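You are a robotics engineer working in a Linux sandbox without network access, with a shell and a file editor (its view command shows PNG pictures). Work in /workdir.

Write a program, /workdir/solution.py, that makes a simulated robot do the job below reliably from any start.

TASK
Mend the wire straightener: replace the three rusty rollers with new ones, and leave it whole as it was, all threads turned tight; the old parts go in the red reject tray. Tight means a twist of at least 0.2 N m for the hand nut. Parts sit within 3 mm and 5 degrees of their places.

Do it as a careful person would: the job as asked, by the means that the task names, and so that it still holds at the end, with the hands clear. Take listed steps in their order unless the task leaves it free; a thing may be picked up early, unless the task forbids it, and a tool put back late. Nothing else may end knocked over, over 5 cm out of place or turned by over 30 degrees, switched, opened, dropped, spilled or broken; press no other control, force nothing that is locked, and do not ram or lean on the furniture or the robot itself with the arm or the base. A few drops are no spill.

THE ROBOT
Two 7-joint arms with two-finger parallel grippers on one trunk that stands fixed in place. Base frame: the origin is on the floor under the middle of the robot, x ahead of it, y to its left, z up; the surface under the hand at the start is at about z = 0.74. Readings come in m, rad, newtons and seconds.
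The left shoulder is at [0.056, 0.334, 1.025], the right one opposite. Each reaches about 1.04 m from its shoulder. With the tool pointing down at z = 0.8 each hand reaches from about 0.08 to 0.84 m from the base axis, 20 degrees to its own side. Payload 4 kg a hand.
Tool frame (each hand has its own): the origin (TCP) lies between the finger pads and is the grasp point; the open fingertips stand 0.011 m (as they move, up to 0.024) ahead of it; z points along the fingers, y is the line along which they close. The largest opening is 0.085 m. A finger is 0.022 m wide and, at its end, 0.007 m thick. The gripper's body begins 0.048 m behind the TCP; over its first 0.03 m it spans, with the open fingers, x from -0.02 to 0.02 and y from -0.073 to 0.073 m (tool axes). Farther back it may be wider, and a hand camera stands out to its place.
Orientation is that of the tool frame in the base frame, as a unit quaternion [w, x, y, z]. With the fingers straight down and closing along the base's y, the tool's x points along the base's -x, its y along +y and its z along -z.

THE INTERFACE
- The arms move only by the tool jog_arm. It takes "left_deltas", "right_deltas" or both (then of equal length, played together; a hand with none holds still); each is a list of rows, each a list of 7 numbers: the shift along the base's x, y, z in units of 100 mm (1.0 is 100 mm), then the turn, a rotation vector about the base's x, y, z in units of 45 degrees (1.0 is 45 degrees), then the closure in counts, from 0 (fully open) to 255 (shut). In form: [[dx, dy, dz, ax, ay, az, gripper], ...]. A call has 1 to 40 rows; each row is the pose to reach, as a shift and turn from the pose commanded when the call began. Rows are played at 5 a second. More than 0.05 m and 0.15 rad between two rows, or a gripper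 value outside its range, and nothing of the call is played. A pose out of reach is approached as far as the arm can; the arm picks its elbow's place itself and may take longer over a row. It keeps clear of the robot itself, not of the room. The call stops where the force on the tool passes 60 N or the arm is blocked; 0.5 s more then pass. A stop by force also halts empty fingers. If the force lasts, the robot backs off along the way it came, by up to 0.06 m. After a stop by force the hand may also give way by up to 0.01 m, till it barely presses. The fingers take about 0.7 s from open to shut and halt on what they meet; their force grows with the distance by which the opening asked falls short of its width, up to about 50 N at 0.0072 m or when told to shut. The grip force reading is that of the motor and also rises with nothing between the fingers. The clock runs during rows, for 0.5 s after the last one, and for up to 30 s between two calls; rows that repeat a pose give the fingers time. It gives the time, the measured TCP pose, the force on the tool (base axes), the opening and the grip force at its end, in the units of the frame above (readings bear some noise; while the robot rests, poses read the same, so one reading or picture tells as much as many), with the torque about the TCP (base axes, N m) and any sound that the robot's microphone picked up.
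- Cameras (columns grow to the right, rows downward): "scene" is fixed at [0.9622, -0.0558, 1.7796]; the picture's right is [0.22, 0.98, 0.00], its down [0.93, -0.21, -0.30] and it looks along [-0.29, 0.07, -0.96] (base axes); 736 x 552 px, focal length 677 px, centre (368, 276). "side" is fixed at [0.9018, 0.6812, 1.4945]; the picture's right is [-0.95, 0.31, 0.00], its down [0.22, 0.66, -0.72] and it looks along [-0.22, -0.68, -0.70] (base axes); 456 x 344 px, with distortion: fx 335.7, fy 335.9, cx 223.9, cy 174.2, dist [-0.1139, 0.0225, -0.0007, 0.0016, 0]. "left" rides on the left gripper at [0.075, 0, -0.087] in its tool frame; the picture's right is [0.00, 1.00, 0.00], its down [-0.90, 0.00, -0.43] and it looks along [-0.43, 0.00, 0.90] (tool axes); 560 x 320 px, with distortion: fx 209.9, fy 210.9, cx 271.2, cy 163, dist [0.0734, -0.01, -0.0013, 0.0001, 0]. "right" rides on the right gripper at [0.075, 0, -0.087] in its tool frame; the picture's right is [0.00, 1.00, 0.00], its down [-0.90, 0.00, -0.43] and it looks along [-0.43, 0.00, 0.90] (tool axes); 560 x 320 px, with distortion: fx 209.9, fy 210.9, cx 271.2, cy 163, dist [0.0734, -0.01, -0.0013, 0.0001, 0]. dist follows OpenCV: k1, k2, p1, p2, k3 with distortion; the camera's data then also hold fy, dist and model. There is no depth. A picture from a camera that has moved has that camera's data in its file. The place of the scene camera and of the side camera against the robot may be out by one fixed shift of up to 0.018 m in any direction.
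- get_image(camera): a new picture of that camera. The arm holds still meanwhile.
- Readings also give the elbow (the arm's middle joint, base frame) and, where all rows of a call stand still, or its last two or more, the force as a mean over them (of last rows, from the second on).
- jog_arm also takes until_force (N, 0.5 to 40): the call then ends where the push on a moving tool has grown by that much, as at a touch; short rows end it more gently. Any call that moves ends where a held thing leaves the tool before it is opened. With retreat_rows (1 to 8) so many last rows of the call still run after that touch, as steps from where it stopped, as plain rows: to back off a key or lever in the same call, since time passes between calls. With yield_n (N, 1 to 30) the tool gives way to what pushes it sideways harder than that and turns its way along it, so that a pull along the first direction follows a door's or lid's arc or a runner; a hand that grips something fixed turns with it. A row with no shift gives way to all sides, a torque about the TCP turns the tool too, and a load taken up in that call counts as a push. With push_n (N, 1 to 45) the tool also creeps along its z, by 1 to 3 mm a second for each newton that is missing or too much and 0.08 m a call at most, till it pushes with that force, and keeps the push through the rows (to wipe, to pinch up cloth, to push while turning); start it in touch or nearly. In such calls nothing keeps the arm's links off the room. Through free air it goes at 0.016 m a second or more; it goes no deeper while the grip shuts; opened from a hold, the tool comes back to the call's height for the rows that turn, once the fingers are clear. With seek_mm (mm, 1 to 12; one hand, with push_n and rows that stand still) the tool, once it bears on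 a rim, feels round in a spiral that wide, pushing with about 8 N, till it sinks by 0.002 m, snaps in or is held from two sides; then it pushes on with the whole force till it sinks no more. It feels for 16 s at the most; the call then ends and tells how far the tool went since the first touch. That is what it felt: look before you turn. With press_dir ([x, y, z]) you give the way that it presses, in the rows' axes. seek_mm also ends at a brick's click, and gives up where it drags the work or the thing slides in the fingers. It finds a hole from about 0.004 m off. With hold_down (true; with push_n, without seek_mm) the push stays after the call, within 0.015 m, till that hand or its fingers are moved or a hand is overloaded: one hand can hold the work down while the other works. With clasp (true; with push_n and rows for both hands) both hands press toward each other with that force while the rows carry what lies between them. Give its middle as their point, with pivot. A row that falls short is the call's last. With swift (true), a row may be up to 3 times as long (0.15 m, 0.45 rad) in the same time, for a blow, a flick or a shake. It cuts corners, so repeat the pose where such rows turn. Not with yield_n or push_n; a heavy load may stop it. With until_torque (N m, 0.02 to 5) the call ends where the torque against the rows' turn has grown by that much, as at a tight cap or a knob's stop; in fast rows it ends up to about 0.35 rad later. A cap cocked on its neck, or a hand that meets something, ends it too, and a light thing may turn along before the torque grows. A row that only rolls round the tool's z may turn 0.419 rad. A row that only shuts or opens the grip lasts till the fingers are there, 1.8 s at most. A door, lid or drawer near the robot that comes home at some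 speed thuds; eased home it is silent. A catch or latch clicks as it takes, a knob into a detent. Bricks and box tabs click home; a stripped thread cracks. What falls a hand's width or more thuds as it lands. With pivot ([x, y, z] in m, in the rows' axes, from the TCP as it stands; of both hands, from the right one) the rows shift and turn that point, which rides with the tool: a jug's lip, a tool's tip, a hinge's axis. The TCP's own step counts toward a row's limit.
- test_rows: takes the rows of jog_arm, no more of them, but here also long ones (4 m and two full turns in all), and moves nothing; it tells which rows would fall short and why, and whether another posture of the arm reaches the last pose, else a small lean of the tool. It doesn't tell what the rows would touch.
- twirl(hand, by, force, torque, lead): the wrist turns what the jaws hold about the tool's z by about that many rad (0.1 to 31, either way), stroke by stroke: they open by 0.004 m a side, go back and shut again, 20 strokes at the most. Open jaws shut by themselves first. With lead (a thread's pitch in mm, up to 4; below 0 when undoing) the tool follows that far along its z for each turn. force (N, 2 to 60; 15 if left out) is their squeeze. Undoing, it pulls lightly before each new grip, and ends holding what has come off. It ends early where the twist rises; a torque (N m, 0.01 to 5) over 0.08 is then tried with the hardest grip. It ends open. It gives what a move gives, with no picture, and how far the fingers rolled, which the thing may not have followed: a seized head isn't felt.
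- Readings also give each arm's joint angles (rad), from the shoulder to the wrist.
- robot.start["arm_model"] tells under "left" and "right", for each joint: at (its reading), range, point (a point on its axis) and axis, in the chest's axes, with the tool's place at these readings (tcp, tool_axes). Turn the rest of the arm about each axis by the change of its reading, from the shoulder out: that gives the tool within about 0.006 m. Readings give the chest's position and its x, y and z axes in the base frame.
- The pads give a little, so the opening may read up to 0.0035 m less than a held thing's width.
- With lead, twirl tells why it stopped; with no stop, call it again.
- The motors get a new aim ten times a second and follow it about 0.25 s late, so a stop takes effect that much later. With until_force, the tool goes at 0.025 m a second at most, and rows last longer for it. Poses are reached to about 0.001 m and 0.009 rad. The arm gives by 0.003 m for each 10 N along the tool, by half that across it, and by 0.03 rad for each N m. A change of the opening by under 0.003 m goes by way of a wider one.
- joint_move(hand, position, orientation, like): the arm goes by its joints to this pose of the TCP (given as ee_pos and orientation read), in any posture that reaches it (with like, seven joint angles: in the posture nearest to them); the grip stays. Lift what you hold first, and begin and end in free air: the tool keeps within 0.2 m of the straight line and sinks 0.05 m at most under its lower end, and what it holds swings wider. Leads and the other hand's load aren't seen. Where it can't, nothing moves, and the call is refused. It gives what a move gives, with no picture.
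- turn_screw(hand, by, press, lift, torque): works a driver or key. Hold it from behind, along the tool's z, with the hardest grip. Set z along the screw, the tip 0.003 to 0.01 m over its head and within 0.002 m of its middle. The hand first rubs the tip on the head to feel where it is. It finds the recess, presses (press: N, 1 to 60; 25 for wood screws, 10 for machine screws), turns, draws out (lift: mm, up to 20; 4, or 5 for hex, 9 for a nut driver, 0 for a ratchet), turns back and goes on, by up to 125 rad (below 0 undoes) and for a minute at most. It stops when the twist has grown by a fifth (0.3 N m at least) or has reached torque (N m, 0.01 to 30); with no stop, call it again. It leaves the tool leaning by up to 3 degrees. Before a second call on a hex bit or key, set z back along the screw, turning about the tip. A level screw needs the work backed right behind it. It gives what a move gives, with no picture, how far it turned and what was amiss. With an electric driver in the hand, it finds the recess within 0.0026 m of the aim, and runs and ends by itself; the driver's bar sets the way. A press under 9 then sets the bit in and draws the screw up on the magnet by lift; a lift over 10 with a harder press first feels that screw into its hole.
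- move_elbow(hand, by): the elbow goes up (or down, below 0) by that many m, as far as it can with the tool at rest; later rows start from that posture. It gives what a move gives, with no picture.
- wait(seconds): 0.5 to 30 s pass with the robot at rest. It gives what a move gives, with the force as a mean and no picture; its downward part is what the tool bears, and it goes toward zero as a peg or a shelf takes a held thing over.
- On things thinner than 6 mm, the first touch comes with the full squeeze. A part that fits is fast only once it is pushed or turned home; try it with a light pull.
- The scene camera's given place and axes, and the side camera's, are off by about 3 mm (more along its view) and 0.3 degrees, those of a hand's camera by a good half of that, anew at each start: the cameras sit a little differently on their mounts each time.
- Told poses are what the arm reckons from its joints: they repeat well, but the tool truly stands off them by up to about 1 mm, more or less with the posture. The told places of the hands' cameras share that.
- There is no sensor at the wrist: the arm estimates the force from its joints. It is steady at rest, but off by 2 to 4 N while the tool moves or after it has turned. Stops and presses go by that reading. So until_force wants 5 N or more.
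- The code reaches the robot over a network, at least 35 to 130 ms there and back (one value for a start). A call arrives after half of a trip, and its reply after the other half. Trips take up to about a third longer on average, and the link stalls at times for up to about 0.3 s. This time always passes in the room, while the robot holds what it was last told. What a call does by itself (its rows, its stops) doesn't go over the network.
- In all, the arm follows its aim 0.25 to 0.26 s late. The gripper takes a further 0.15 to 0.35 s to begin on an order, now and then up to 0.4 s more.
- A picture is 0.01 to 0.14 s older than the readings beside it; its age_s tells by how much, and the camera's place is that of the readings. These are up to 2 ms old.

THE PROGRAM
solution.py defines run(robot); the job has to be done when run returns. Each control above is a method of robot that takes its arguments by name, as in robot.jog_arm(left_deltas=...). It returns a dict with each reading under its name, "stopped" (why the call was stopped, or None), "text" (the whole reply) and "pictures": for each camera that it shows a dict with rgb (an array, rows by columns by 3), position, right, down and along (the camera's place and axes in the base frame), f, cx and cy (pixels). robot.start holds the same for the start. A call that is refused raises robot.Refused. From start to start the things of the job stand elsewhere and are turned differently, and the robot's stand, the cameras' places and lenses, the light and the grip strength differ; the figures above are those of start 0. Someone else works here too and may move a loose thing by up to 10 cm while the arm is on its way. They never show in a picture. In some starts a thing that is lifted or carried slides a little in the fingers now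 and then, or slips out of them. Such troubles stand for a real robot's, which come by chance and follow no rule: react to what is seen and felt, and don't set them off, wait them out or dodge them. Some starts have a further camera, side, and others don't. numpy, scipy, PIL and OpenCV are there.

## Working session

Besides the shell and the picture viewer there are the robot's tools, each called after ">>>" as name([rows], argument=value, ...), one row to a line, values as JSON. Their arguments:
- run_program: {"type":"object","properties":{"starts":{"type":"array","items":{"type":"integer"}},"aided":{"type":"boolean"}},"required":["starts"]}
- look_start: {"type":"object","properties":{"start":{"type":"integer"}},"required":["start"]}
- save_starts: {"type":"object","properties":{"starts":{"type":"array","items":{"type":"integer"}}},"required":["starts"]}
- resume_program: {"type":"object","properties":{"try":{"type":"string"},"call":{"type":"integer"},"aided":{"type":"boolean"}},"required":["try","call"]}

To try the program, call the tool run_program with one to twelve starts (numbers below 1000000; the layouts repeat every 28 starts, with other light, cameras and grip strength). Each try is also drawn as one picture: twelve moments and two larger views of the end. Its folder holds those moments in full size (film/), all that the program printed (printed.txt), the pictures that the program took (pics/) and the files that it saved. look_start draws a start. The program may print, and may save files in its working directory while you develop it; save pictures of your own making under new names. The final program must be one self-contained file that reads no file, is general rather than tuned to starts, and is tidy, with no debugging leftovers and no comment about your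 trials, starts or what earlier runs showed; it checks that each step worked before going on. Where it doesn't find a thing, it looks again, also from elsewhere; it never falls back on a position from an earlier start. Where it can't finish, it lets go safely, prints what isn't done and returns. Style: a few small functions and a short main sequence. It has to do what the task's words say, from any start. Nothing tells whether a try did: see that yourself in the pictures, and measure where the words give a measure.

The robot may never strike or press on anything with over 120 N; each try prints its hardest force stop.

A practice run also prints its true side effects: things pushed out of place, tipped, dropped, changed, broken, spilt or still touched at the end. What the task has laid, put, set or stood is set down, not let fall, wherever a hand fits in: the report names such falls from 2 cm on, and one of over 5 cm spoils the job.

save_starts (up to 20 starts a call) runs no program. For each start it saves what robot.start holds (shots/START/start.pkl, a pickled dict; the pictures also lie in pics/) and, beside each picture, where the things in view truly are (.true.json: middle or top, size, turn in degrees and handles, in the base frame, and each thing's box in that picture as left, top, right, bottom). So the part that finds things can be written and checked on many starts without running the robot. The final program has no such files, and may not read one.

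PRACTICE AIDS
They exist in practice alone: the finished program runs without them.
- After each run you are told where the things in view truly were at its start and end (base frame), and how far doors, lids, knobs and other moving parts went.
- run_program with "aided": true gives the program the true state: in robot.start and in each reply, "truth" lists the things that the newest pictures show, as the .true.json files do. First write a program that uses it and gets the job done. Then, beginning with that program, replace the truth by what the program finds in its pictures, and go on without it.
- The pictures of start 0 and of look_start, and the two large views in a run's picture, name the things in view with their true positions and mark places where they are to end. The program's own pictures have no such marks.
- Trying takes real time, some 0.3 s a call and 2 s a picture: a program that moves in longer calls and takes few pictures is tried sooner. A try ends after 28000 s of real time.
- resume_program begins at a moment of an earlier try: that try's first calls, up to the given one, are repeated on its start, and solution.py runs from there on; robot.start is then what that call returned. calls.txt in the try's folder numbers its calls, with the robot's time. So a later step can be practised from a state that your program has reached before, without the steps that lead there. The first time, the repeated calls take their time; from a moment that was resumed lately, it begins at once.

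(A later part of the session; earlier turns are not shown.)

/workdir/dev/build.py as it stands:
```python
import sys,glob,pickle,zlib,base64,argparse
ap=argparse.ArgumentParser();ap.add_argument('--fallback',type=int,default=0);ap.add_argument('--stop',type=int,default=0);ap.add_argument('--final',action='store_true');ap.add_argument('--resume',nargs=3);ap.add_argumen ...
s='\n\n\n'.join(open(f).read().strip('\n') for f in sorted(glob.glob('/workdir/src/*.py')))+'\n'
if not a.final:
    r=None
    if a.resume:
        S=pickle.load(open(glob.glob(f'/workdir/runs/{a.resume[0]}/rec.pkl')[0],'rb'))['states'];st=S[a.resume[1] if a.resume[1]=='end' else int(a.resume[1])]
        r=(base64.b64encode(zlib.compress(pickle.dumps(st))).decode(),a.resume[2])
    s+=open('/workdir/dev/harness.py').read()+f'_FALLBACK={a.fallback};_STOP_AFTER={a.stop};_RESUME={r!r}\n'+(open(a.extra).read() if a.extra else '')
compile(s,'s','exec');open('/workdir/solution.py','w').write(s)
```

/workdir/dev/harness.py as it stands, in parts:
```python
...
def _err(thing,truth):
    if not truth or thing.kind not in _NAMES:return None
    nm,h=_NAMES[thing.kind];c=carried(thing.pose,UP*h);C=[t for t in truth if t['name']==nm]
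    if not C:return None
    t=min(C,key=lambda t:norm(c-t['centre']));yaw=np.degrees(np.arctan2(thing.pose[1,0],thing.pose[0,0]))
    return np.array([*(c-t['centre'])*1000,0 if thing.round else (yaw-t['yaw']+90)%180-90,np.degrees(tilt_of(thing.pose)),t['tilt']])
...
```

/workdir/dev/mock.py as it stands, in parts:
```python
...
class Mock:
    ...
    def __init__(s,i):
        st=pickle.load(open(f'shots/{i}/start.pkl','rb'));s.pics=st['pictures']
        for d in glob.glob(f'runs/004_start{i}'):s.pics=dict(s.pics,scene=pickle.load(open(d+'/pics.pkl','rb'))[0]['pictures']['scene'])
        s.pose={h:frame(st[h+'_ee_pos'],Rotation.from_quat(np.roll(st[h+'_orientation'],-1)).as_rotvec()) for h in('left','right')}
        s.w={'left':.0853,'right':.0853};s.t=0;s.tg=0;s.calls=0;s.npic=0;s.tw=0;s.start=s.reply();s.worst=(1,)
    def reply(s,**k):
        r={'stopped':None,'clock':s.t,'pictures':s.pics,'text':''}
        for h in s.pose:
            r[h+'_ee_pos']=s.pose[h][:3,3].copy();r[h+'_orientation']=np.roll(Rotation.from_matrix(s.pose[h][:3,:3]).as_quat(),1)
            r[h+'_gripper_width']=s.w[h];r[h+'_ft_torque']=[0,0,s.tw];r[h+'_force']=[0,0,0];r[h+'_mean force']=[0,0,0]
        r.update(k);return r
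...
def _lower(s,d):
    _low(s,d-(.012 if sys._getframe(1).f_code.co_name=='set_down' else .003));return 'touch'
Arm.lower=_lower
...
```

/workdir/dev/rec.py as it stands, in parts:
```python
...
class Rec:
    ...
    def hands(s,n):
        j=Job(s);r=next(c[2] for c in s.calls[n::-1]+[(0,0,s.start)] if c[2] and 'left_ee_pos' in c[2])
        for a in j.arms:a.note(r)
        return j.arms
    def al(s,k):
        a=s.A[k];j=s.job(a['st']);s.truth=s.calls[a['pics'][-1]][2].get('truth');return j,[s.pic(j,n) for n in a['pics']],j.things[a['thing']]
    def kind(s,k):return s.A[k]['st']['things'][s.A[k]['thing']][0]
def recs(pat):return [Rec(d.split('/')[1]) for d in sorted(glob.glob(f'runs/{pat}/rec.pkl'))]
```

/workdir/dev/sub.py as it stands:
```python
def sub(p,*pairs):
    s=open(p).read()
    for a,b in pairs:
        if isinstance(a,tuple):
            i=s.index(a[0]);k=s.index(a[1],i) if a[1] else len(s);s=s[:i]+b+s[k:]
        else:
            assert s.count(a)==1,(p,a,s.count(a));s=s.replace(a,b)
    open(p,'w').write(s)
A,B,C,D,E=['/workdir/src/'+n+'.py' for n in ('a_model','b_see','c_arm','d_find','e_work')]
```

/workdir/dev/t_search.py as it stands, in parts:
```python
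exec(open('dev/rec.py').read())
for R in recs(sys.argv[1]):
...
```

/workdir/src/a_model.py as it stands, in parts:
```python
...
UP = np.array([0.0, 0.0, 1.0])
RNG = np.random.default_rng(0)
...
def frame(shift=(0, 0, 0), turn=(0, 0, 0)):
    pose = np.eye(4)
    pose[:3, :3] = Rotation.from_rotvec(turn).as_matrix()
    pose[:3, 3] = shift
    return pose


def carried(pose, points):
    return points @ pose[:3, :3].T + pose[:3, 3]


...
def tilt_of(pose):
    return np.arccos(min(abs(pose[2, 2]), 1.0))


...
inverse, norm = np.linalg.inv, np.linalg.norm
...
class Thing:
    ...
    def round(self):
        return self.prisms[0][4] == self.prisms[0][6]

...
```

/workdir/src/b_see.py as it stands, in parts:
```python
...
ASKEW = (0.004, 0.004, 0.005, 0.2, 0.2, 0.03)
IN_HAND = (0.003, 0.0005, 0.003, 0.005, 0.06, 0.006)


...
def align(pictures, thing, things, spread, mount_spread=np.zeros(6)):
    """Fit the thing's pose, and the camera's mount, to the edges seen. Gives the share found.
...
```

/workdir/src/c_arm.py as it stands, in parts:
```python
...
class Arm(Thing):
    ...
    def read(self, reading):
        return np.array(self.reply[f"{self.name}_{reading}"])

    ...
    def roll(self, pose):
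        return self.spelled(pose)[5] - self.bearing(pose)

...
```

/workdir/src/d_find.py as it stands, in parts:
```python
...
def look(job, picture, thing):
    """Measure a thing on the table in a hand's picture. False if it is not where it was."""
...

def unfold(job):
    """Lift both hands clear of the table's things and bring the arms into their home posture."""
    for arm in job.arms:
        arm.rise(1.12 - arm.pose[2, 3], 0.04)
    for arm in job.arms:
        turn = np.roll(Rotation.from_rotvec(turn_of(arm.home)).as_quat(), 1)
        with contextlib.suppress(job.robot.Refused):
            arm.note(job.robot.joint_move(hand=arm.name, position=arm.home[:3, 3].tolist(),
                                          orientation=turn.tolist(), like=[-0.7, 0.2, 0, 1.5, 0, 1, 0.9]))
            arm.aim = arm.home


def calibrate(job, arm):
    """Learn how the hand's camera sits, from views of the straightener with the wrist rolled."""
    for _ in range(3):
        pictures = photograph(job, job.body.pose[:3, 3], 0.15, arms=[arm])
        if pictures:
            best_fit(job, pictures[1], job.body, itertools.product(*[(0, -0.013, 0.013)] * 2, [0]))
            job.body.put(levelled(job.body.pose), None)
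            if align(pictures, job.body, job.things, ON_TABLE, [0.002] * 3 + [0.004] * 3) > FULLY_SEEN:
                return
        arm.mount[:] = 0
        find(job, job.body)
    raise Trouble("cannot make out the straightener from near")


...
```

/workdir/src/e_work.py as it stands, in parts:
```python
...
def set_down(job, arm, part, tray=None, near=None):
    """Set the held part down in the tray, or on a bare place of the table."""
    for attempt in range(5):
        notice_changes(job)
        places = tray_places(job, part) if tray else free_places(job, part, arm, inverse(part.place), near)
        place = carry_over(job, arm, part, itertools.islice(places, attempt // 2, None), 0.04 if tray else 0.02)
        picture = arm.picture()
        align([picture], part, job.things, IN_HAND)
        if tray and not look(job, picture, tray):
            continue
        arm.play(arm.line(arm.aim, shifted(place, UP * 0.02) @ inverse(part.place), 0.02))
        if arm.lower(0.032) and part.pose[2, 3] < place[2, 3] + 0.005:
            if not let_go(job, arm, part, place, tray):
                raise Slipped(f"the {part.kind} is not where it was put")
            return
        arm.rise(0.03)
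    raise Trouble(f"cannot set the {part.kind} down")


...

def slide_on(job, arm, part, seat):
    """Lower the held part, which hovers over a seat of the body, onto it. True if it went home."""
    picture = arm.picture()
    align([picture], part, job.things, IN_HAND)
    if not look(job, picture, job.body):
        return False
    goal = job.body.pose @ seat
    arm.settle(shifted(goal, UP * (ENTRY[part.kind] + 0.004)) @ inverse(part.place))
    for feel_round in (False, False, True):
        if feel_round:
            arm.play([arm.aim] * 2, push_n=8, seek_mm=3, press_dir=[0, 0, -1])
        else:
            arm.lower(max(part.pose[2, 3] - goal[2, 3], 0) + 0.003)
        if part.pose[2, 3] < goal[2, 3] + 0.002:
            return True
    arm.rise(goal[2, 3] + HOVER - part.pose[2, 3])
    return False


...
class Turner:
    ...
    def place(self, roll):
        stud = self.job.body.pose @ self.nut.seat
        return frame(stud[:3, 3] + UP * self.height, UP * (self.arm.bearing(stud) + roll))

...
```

```bash
cd /workdir && cat > dev/t_hand.py <<'E'
exec(open('dev/rec.py').read())
SQ=(0.003, 0.0005, 0.003, 0.005, 0.006, 0.006)
for R in recs(sys.argv[1]):
    for k,a in enumerate(R.A):
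        if a['who'].startswith('slide_on') and R.kind(k)!='body':
            o=[]
            for wrong in (0,.12*RNG.choice([-1,1])):
                j,p,t=R.al(k);t.place=t.place@frame(turn=[0,wrong,0])
                q0=align(p,t,j.things,SQ);e0=_err(t,R.truth);q1=align(p,t,j.things,IN_HAND);e1=_err(t,R.truth)
                o.append('dq %5.2f tilt %4.1f %4.1f xy %.1f %.1f'%(q1-q0,e0[4],e1[4],norm(e0[:2]),norm(e1[:2])))
            print('%-10s'%R.kind(k).replace(' ','_'),'lean %.2f'%tilt_of(t.bearer.pose),'true %d'%e0[5],' | '.join(o),R.name,k)
E
(python3 dev/t_hand.py '015_*' > v/c1.txt & python3 dev/t_hand.py '013_*' > v/c2.txt; wait); cat v/c1.txt v/c2.txt | sort | awk '$3>0.1 || $5>1 || $10>1.5 || $18>2'
```

```text
guard      lean 0.00 true 0 dq  0.02 tilt  0.4  0.8 xy 0.9 1.0 | dq  0.25 tilt  6.5  0.7 xy 3.6 1.0 013_start4 79
guard      lean 0.00 true 0 dq  0.03 tilt  0.1  0.7 xy 2.3 3.2 | dq  0.26 tilt  6.7  0.9 xy 2.9 2.9 013_start16 80
guard      lean 0.00 true 0 dq  0.04 tilt  0.3  1.1 xy 0.6 0.6 | dq  0.20 tilt  6.1  2.1 xy 0.2 0.5 013_start14 81
guard      lean 0.00 true 0 dq  0.04 tilt  0.5  1.0 xy 0.9 0.9 | dq  0.30 tilt  6.5  1.0 xy 2.6 0.9 015_start61 78
guard      lean 0.00 true 0 dq -0.01 tilt  0.2  0.3 xy 2.3 2.3 | dq  0.30 tilt  6.8  0.4 xy 2.7 2.2 015_start56 70
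guard      lean 0.00 true 0 dq -0.01 tilt  0.2  0.4 xy 0.9 0.4 | dq -0.00 tilt  6.9  2.4 xy 6.6 9.1 015_start75 70
guard      lean 0.01 true 0 dq  0.01 tilt  0.6  0.8 xy 1.5 1.4 | dq  0.29 tilt  6.3  0.9 xy 2.3 1.4 013_start22 70
guard      lean 0.01 true 0 dq  0.02 tilt  0.4  0.6 xy 0.6 0.6 | dq  0.27 tilt  6.3  0.8 xy 1.3 0.6 015_start76 70
guard      lean 0.01 true 0 dq  0.02 tilt  0.6  0.9 xy 1.1 1.0 | dq  0.31 tilt  7.0  1.0 xy 2.9 1.0 015_start68 80
guard      lean 0.01 true 0 dq -0.00 tilt  0.4  0.3 xy 0.8 0.6 | dq  0.18 tilt  7.2  0.8 xy 3.5 0.7 015_start77 77
guard      lean 0.01 true 0 dq -0.01 tilt  0.6  1.0 xy 1.1 0.6 | dq  0.25 tilt  6.7  1.5 xy 5.6 1.1 013_start2 74
guard      lean 0.01 true 0 dq -0.02 tilt  0.5  0.7 xy 4.3 4.4 | dq  0.07 tilt  6.7  1.2 xy 1.3 0.2 013_start20 70
guard      lean 0.01 true 1 dq  0.01 tilt  0.8  1.0 xy 0.8 0.5 | dq  0.07 tilt  6.0  3.1 xy 2.0 2.8 015_start73 72
guard      lean 0.02 true 1 dq  0.00 tilt  0.6  0.9 xy 1.5 2.0 | dq  0.18 tilt  7.3  1.0 xy 2.2 1.5 013_start1 75
long_bar   lean 0.00 true 0 dq  0.00 tilt  0.1  0.4 xy 1.0 1.1 | dq  0.24 tilt  6.5  1.1 xy 1.0 1.0 013_start4 69
long_bar   lean 0.00 true 0 dq  0.01 tilt  0.3  0.8 xy 0.0 0.0 | dq  0.00 tilt  6.5  1.2 xy 0.4 0.8 015_start61 68
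long_bar   lean 0.00 true 0 dq  0.01 tilt  0.4  0.8 xy 1.1 1.1 | dq  0.11 tilt  6.8  1.4 xy 0.5 3.5 013_start16 67
long_bar   lean 0.00 true 0 dq  0.02 tilt  0.4  1.4 xy 0.7 1.4 | dq  0.16 tilt  6.8  2.4 xy 0.5 2.4 015_start68 70
long_bar   lean 0.00 true 0 dq -0.00 tilt  0.1  0.7 xy 1.5 1.5 | dq  0.06 tilt  6.5  5.3 xy 2.2 2.1 013_start22 60
long_bar   lean 0.01 true 0 dq  0.00 tilt  0.3  0.2 xy 1.4 1.4 | dq  0.03 tilt  6.0  2.7 xy 2.4 4.2 013_start2 64
long_bar   lean 0.01 true 0 dq  0.00 tilt  0.3  0.3 xy 1.4 1.4 | dq -0.10 tilt  6.9  7.9 xy 1.0 2.2 013_start14 71
long_bar   lean 0.01 true 0 dq  0.00 tilt  0.3  0.5 xy 0.3 0.3 | dq  0.01 tilt  6.8  6.6 xy 1.9 1.9 015_start75 60
long_bar   lean 0.01 true 0 dq  0.00 tilt  0.3  0.6 xy 0.5 0.4 | dq  0.01 tilt  7.1  7.1 xy 1.5 1.5 015_start77 67
long_bar   lean 0.01 true 0 dq  0.00 tilt  0.7  0.8 xy 0.4 0.3 | dq  0.02 tilt  6.1  3.4 xy 0.5 2.5 015_start73 62
long_bar   lean 0.01 true 0 dq -0.02 tilt  0.3  0.3 xy 1.0 1.1 | dq  0.07 tilt  6.7  4.4 xy 4.5 5.1 013_start1 65
long_bar   lean 0.02 true 1 dq -0.00 tilt  0.8  0.9 xy 1.2 1.2 | dq  0.26 tilt  6.8  1.5 xy 0.9 1.7 015_start56 60
long_bar   lean 0.20 true 0 dq  0.00 tilt  0.3  0.7 xy 1.4 1.3 | dq  0.30 tilt  6.0  0.8 xy 2.7 1.2 013_start20 60
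long_bar   lean 0.21 true 0 dq  0.00 tilt  0.1  0.5 xy 1.2 1.2 | dq -0.13 tilt  7.1  9.9 xy 1.7 3.7 015_start76 60
nut        lean 0.00 true 0 dq  0.01 tilt  0.2  0.3 xy 1.1 1.2 | dq  0.03 tilt  6.6  5.2 xy 4.8 4.8 015_start73 82
nut        lean 0.00 true 0 dq  0.01 tilt  0.2  0.4 xy 1.0 1.3 | dq  0.06 tilt  6.6  4.3 xy 3.8 3.2 013_start14 91
nut        lean 0.00 true 0 dq -0.00 tilt  0.0  0.2 xy 1.1 1.1 | dq  0.07 tilt  6.7  4.2 xy 5.3 4.5 013_start2 84
nut        lean 0.00 true 1 dq  0.00 tilt  0.1  0.1 xy 1.6 1.8 | dq  0.04 tilt  6.8  4.9 xy 3.9 3.3 015_start75 80
nut        lean 0.00 true 1 dq  0.00 tilt  0.1  0.2 xy 1.8 1.9 | dq  0.06 tilt  6.8  5.0 xy 5.8 5.5 015_start77 87
nut        lean 0.00 true 1 dq  0.00 tilt  0.2  0.2 xy 0.7 0.7 | dq  0.06 tilt  6.6  4.6 xy 4.9 4.2 013_start1 80
nut        lean 0.00 true 1 dq  0.01 tilt  0.1  0.1 xy 0.5 0.5 | dq  0.07 tilt  6.7  4.5 xy 4.2 3.7 015_start61 83
nut        lean 0.00 true 1 dq  0.01 tilt  0.2  0.1 xy 1.3 1.2 | dq  0.08 tilt  6.8  4.6 xy 6.5 5.8 013_start4 89
nut        lean 0.00 true 1 dq  0.02 tilt  0.2  0.4 xy 1.1 1.3 | dq  0.08 tilt  6.7  4.9 xy 5.6 5.1 015_start56 80
nut        lean 0.01 true 0 dq  0.00 tilt  0.3  0.4 xy 1.3 1.3 | dq  0.08 tilt  6.5  4.3 xy 3.8 3.0 013_start1 85
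nut        lean 0.01 true 0 dq  0.01 tilt  0.1  0.4 xy 1.2 1.3 | dq  0.10 tilt  6.5  4.2 xy 5.7 5.3 013_start22 80
nut        lean 0.01 true 0 dq  0.01 tilt  0.1  0.8 xy 1.2 0.7 | dq  0.03 tilt  6.8  5.8 xy 3.5 3.6 013_start16 85
nut        lean 0.01 true 0 dq  0.01 tilt  0.2  0.5 xy 0.9 0.8 | dq  0.05 tilt  6.8  5.3 xy 4.3 3.9 015_start76 75
nut        lean 0.01 true 0 dq  0.01 tilt  0.3  0.3 xy 0.8 1.1 | dq  0.06 tilt  6.7  4.4 xy 3.6 2.9 015_start76 80
nut        lean 0.01 true 0 dq  0.03 tilt  0.2  0.2 xy 1.8 2.1 | dq  0.11 tilt  6.7  3.4 xy 3.7 4.6 013_start20 75
nut        lean 0.01 true 0 dq -0.00 tilt  0.2  0.1 xy 2.6 2.6 | dq  0.03 tilt  6.5  4.8 xy 6.4 6.0 015_start77 89
nut        lean 0.01 true 0 dq -0.00 tilt  0.2  0.3 xy 0.5 0.6 | dq  0.06 tilt  6.5  4.5 xy 4.8 4.2 015_start73 77
nut        lean 0.01 true 0 dq -0.01 tilt  0.2  0.1 xy 1.1 1.1 | dq  0.07 tilt  6.4  4.5 xy 3.9 3.7 013_start4 84
nut        lean 0.01 true 1 dq  0.00 tilt  0.1  0.2 xy 0.9 0.9 | dq  0.04 tilt  6.6  5.1 xy 4.1 4.0 015_start77 82
nut        lean 0.01 true 1 dq  0.00 tilt  0.3  0.3 xy 1.3 1.2 | dq  0.04 tilt  6.5  4.3 xy 5.6 5.0 013_start14 86
nut        lean 0.01 true 1 dq  0.01 tilt  0.1  0.5 xy 0.4 0.5 | dq  0.11 tilt  6.6  4.2 xy 5.1 4.4 013_start22 75
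nut        lean 0.01 true 1 dq -0.01 tilt  0.3  0.3 xy 1.1 1.1 | dq  0.07 tilt  6.5  4.5 xy 5.5 4.7 013_start16 90
nut        lean 0.02 true 0 dq  0.00 tilt  0.1  0.1 xy 0.2 0.4 | dq  0.07 tilt  6.7  4.4 xy 5.2 4.3 015_start76 82
nut        lean 0.02 true 1 dq  0.00 tilt  0.4  0.5 xy 1.0 1.0 | dq  0.05 tilt  6.3  4.1 xy 5.4 4.9 015_start68 85
nut        lean 0.03 true 1 dq -0.00 tilt  0.9  0.9 xy 2.5 2.5 | dq  0.05 tilt  6.2  4.3 xy 4.5 4.1 015_start68 90
nut        lean 0.19 true 1 dq  0.00 tilt  0.4  0.5 xy 0.4 0.5 | dq  0.02 tilt  7.1  6.0 xy 2.9 2.9 015_start61 88
nut        lean 0.35 true 0 dq  0.00 tilt  0.2  0.5 xy 0.9 0.9 | dq  0.01 tilt  7.0  6.5 xy 1.1 1.2 013_start2 79
nut        lean 0.64 true 0 dq  0.01 tilt  0.1  0.8 xy 1.2 1.2 | dq  0.01 tilt  6.8  5.8 xy 2.0 1.9 015_start56 75
nut        lean 0.65 true 0 dq -0.01 tilt  0.2  0.4 xy 1.0 0.9 | dq -0.00 tilt  6.9  6.5 xy 0.6 0.6 015_start75 75
roller     lean 0.00 true 0 dq  0.00 tilt  0.1  0.1 xy 1.3 1.3 | dq  0.15 tilt  6.5  1.0 xy 5.2 2.0 015_start73 50
roller     lean 0.00 true 0 dq  0.00 tilt  0.2  0.3 xy 2.1 2.0 | dq  0.19 tilt  5.9  0.4 xy 1.6 1.5 013_start14 50
roller     lean 0.00 true 0 dq  0.00 tilt  0.5  0.8 xy 0.6 0.7 | dq  0.19 tilt  6.1  0.5 xy 3.5 0.4 015_start61 58
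roller     lean 0.00 true 0 dq  0.01 tilt  0.1  0.4 xy 1.0 0.9 | dq  0.20 tilt  6.1  1.0 xy 5.9 2.3 013_start4 45
roller     lean 0.00 true 0 dq  0.01 tilt  0.1  0.8 xy 0.3 0.8 | dq  0.18 tilt  6.5  0.2 xy 2.1 0.2 015_start73 45
roller     lean 0.00 true 0 dq -0.00 tilt  0.1  0.5 xy 1.0 0.9 | dq  0.03 tilt  6.4  0.4 xy 3.3 1.3 013_start4 64
roller     lean 0.00 true 2 dq  0.01 tilt  0.3  1.0 xy 0.8 0.5 | dq  0.24 tilt  6.3  0.3 xy 3.0 0.9 015_start73 57
roller     lean 0.01 true 0 dq  0.00 tilt  0.1  0.1 xy 1.8 1.8 | dq  0.12 tilt  6.6  0.9 xy 2.7 1.4 013_start22 45
roller     lean 0.01 true 0 dq  0.00 tilt  0.1  0.5 xy 0.3 0.6 | dq  0.12 tilt  6.3  1.5 xy 4.3 1.3 015_start68 56
roller     lean 0.01 true 0 dq  0.00 tilt  0.2  0.5 xy 2.1 2.4 | dq  0.14 tilt  6.2  1.3 xy 5.6 3.0 013_start2 50
roller     lean 0.01 true 0 dq  0.00 tilt  0.2  1.0 xy 1.2 1.8 | dq  0.09 tilt  6.4  1.7 xy 4.0 2.4 015_start61 53
roller     lean 0.01 true 0 dq  0.00 tilt  0.3  0.3 xy 0.3 0.2 | dq  0.19 tilt  6.2  0.7 xy 3.8 0.4 013_start1 55
roller     lean 0.01 true 0 dq  0.00 tilt  0.3  0.4 xy 1.0 1.0 | dq  0.15 tilt  6.1  0.4 xy 2.9 0.5 013_start1 45
roller     lean 0.01 true 0 dq  0.00 tilt  0.4  0.4 xy 0.7 0.6 | dq  0.14 tilt  6.3  1.0 xy 3.3 0.5 013_start14 45
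roller     lean 0.01 true 0 dq  0.01 tilt  0.1  0.7 xy 0.9 1.1 | dq  0.11 tilt  6.5  1.9 xy 4.3 1.9 015_start76 45
roller     lean 0.01 true 0 dq -0.00 tilt  0.2  0.4 xy 0.6 0.3 | dq  0.12 tilt  6.6  0.5 xy 3.6 1.3 015_start75 50
roller     lean 0.01 true 0 dq -0.00 tilt  0.3  0.5 xy 0.8 0.8 | dq  0.13 tilt  6.6  1.3 xy 3.6 0.9 015_start77 45
roller     lean 0.01 true 0 dq -0.00 tilt  0.4  0.5 xy 1.5 1.7 | dq  0.21 tilt  6.2  0.5 xy 3.3 1.5 013_start22 50
roller     lean 0.01 true 0 dq -0.01 tilt  0.6  2.0 xy 0.6 1.0 | dq  0.07 tilt  7.0  2.6 xy 3.1 1.7 013_start16 45
roller     lean 0.01 true 1 dq  0.00 tilt  0.7  1.1 xy 0.9 0.8 | dq  0.14 tilt  6.9  1.9 xy 3.4 0.7 013_start20 45
roller     lean 0.01 true 1 dq  0.01 tilt  0.3  0.1 xy 0.5 0.6 | dq  0.19 tilt  5.8  0.3 xy 4.6 1.8 013_start14 66
roller     lean 0.02 true 1 dq  0.00 tilt  0.5  0.2 xy 0.6 0.2 | dq  0.16 tilt  5.6  0.8 xy 3.4 0.5 015_start68 46
roller     lean 0.02 true 1 dq  0.00 tilt  0.8  1.2 xy 1.4 1.6 | dq  0.14 tilt  7.0  2.1 xy 5.4 2.3 013_start16 56
roller     lean 0.19 true 1 dq  0.01 tilt  0.4  0.6 xy 1.4 1.2 | dq  0.06 tilt  7.2  1.4 xy 3.8 2.1 013_start20 50
roller     lean 0.19 true 1 dq -0.00 tilt  0.7  1.2 xy 0.9 0.8 | dq  0.03 tilt  6.9  2.8 xy 2.2 1.2 015_start77 55
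roller     lean 0.20 true 0 dq  0.00 tilt  0.2  0.6 xy 0.5 0.7 | dq  0.14 tilt  6.3  1.4 xy 3.2 1.1 013_start1 60
roller     lean 0.20 true 0 dq  0.00 tilt  0.2  1.3 xy 1.9 1.5 | dq  0.05 tilt  6.3  2.8 xy 0.7 0.7 015_start76 50
roller     lean 0.20 true 0 dq  0.01 tilt  0.3  0.7 xy 1.2 1.2 | dq  0.05 tilt  6.8  2.7 xy 3.3 1.9 013_start22 55
roller     lean 0.20 true 0 dq -0.00 tilt  0.2  0.4 xy 1.2 1.3 | dq  0.12 tilt  6.3  0.5 xy 1.6 0.9 015_start56 50
roller     lean 0.20 true 0 dq -0.00 tilt  0.5  0.9 xy 0.6 0.6 | dq  0.09 tilt  6.9  0.8 xy 2.9 0.7 015_start75 45
roller     lean 0.21 true 0 dq  0.00 tilt  0.5  0.6 xy 1.4 1.5 | dq  0.12 tilt  6.8  1.5 xy 4.1 1.9 013_start2 45
roller     lean 0.34 true 0 dq -0.00 tilt  0.4  0.4 xy 1.1 1.1 | dq  0.03 tilt  7.1  3.0 xy 2.5 1.7 013_start4 50
roller     lean 0.35 true 0 dq -0.00 tilt  0.3  0.7 xy 1.7 1.4 | dq  0.00 tilt  7.1  5.4 xy 3.0 2.7 015_start56 45
roller     lean 0.35 true 1 dq -0.01 tilt  0.1  1.2 xy 1.1 1.4 | dq  0.10 tilt  6.7  0.1 xy 0.5 0.9 015_start75 55
roller     lean 0.49 true 0 dq  0.02 tilt  0.2  2.5 xy 1.0 1.4 | dq  0.01 tilt  6.5  4.4 xy 2.0 1.7 013_start16 62
roller     lean 0.49 true 0 dq  0.05 tilt  0.6  5.3 xy 0.9 0.8 | dq  0.00 tilt  7.2  8.0 xy 0.8 0.9 015_start77 60
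roller     lean 0.50 true 0 dq  0.03 tilt  0.3  3.8 xy 0.2 0.9 | dq -0.00 tilt  6.8  6.1 xy 1.5 1.4 015_start56 55
roller     lean 0.50 true 1 dq  0.01 tilt  0.6  3.9 xy 0.4 0.8 | dq  0.02 tilt  6.7  4.2 xy 1.1 0.7 015_start61 63
roller     lean 0.59 true 2 dq  0.01 tilt  0.3  1.3 xy 0.2 0.1 | dq  0.04 tilt  6.7  1.1 xy 1.1 0.4 015_start77 62
roller     lean 0.65 true 0 dq  0.03 tilt  0.3  4.1 xy 1.3 1.7 | dq  0.12 tilt  6.6  2.0 xy 0.3 1.5 015_start68 65
roller     lean 0.65 true 1 dq  0.04 tilt  0.2  5.0 xy 0.5 0.5 | dq  0.09 tilt  6.6  1.9 xy 1.3 0.4 013_start2 57
roller     lean 0.74 true 1 dq  0.01 tilt  0.1  2.8 xy 0.9 1.3 | dq -0.01 tilt  6.7  4.9 xy 1.9 1.6 013_start2 59
roller     lean 0.95 true 0 dq  0.00 tilt  0.0  0.7 xy 2.4 2.6 | dq  0.04 tilt  6.7  2.5 xy 3.7 2.9 013_start20 55
roller     lean 0.95 true 0 dq  0.00 tilt  0.3  0.7 xy 1.5 1.7 | dq  0.08 tilt  6.4  1.2 xy 0.9 1.1 015_start76 55
short_bar  lean 0.00 true 0 dq  0.04 tilt  0.3  0.8 xy 0.4 0.5 | dq  0.04 tilt  6.8  3.4 xy 0.8 0.7 015_start68 75
short_bar  lean 0.00 true 0 dq -0.00 tilt  0.3  0.5 xy 1.2 1.2 | dq  0.11 tilt  6.6  1.5 xy 1.3 1.2 013_start4 74
short_bar  lean 0.01 true 0 dq  0.00 tilt  0.3  0.3 xy 1.4 1.5 | dq  0.20 tilt  6.5  3.7 xy 2.0 1.6 015_start56 65
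short_bar  lean 0.01 true 0 dq  0.01 tilt  0.6  1.0 xy 0.7 0.7 | dq  0.12 tilt  6.0  2.3 xy 1.4 0.9 013_start2 69
short_bar  lean 0.01 true 0 dq  0.01 tilt  0.7  1.3 xy 0.6 0.8 | dq  0.40 tilt  6.2  1.2 xy 0.6 0.7 015_start61 73
short_bar  lean 0.01 true 0 dq  0.01 tilt  0.7  1.3 xy 0.8 0.7 | dq  0.03 tilt  5.9  4.3 xy 2.9 1.8 013_start20 65
short_bar  lean 0.01 true 0 dq  0.02 tilt  0.5  1.5 xy 1.0 1.0 | dq  0.12 tilt  7.0  2.2 xy 0.9 1.0 013_start22 65
short_bar  lean 0.01 true 0 dq  0.03 tilt  0.2  1.0 xy 0.9 1.1 | dq  0.14 tilt  6.7  2.7 xy 2.0 1.3 015_start76 65
short_bar  lean 0.01 true 0 dq  0.03 tilt  0.6  1.8 xy 1.0 1.1 | dq  0.15 tilt  6.8  2.2 xy 1.1 1.1 013_start1 70
short_bar  lean 0.01 true 1 dq  0.00 tilt  0.7  1.0 xy 0.5 0.5 | dq  0.06 tilt  6.8  4.1 xy 0.6 0.6 013_start14 76
short_bar  lean 0.02 true 0 dq  0.01 tilt  0.7  1.6 xy 0.7 0.8 | dq  0.16 tilt  7.2  2.3 xy 1.0 0.8 015_start73 67
short_bar  lean 0.02 true 1 dq  0.01 tilt  1.0  1.1 xy 1.3 1.2 | dq  0.21 tilt  7.2  3.0 xy 1.1 0.9 015_start77 72
short_bar  lean 0.19 true 0 dq  0.03 tilt  0.4  1.9 xy 1.1 1.2 | dq  0.00 tilt  7.0  8.8 xy 2.0 2.3 013_start16 72
short_bar  lean 0.19 true 0 dq  0.04 tilt  0.4  1.5 xy 1.0 1.4 | dq -0.00 tilt  7.0  6.2 xy 2.1 2.0 015_start75 65
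```

```bash
cd /workdir && cat > dev/slides.py <<'E'
exec(open('dev/rec.py').read())
for R in recs(sys.argv[1]):
    prev={};last=None;ev=[]
    for n,(name,k,r) in enumerate(R.calls):
        if not r or not r.get('truth') or 'left_ee_pos' not in r:continue
        P={}
        for h in('left','right'):
            P[h]=frame(r[h+'_ee_pos'],Rotation.from_quat(np.roll(r[h+'_orientation'],-1)).as_rotvec())
            held=[t for t in r['truth'] if norm(np.array(t['centre'])-carried(P[h],UP*.015))<.02 and r[h+'_gripper_force']>20 and r[h+'_gripper_width']>.005]
            if held:
                l=carried(inverse(P[h]),np.array(held[0]['centre']))
                if h in prev and norm(l-prev[h])>.0022:ev.append(f"slide {n+1} {held[0]['name']} {((l-prev[h])*1000).round(1)} tilt {held[0]['tilt']}")
                prev[h]=l
            else:prev.pop(h,None)
        if last:
            for t in r['truth']:
                same=[u for u in last if u['name']==t['name']];now=[u for u in r['truth'] if u['name']==t['name']]
                if len(same)==len(now):
                    d=min(norm(np.subtract(t['centre'],u['centre'])) for u in same)
                    if d>.006 and min(norm(t['centre']-p[:3,3]) for p in P.values())>.04:ev.append(f"moved {n+1} {t['name']} {d*1000:.0f} -> {t['centre']} tilt {t['tilt']}")
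        last=r['truth']
    print(R.name,*ev[:8],sep='\n    ')
E
python3 dev/slides.py '015_*'; python3 dev/slides.py '013_start[1-9]*'; python3 dev/slides.py '009_*'
```

```text
015_start56
015_start61
015_start68
    slide 107 hand nut [-1.8 -2.  -0.1] tilt 0
    slide 211 rusty roller [-2.  -0.4  0.9] tilt 1
    moved 273 grooved roller 83 -> [0.934, -0.175, 0.749] tilt 0
015_start71
015_start73
015_start75
    slide 38 hand nut [ 0.5 -2.   1.1] tilt 0
    slide 299 grooved roller [-3.1  1.4  5.5] tilt 1
015_start76
015_start77
013_start1
013_start14
013_start16
    moved 248 short keeper bar 53 -> [0.759, -0.131, 0.746] tilt 0
    moved 329 roller guard 49 -> [0.629, -0.555, 0.754] tilt 0
013_start2
013_start20
    moved 328 hand nut 36 -> [0.725, 0.175, 0.808] tilt 180
    moved 349 hand nut 16 -> [0.723, 0.159, 0.808] tilt 180
013_start22
013_start4
    moved 282 grooved roller 52 -> [0.555, -0.109, 0.749] tilt 0
009_start1
009_start14
    moved 155 short keeper bar 163 -> [0.611, 0.114, 0.75] tilt 90Traceback (most recent call last):
  File "/workdir/dev/slides.py", line 9, in <module>
    held=[t for t in r['truth'] if norm(np.array(t['centre'])-carried(P[h],UP*.015))<.02 and r[h+'_gripper_force']>20 and r[h+'_gripper_width']>.005]
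                                                 ~^^^^^^^^^^
KeyError: 'centre'
```

```bash
cd /workdir && cat > t.py <<'E'
exec(open('dev/sub.py').read())
sub(B,("IN_HAND = (0.003, 0.0005, 0.003, 0.005, 0.06, 0.006)\n","IN_HAND = (0.003, 0.0005, 0.003, 0.005, 0.01, 0.006)\nTIPPED_IN_HAND = (0.003, 0.0005, 0.003, 0.005, 0.08, 0.006)\n"))
sub(D,('''def unfold(job):''','''def look_at_load(job, arm):
    """Measure the held part, taking it as tipped only if that fits clearly better. Gives the picture."""
    picture, part = arm.picture(), arm.load
    seen, square = align([picture], part, job.things, IN_HAND), part.place
    if align([picture], part, job.things, TIPPED_IN_HAND) < seen + 0.055:
        part.place = square
    return picture


def unfold(job):'''))
sub(E,('''        picture = arm.picture()
        align([picture], part, job.things, IN_HAND)
''','''        picture = look_at_load(job, arm)
'''),('''    picture = arm.picture()
    align([picture], part, job.things, IN_HAND)
    if not look(job, picture, job.body):
''','''    if not look(job, look_at_load(job, arm), job.body):
'''),("goal[2, 3], 0) + 0.003)","goal[2, 3], 0) + 0.006)"),
('''    for _ in range(3):
        turner.roll, turner.height''','''    for _ in range(4):
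        turner.roll, turner.height'''))
E
python3 t.py; sed -i "s/else .003));return 'touch'/else .006));return 'touch'/" dev/mock.py; timeout 550 python3 dev/mock.py 3 2>&1 | tail -5; python3 dev/build.py
```

```text
3 The rollers are replaced and the straightener is whole and tight.
   sim 707 grip 307 calls 327 pics 62 cpu 87 Nr0.0/5.6 Nl0.0/5.6 gu lo sh ru ru:l0.2 ru ro ro ro:r0.2 lo sh gu Nr0.0/5.6 nu Nl0.0/5.6 nu
```

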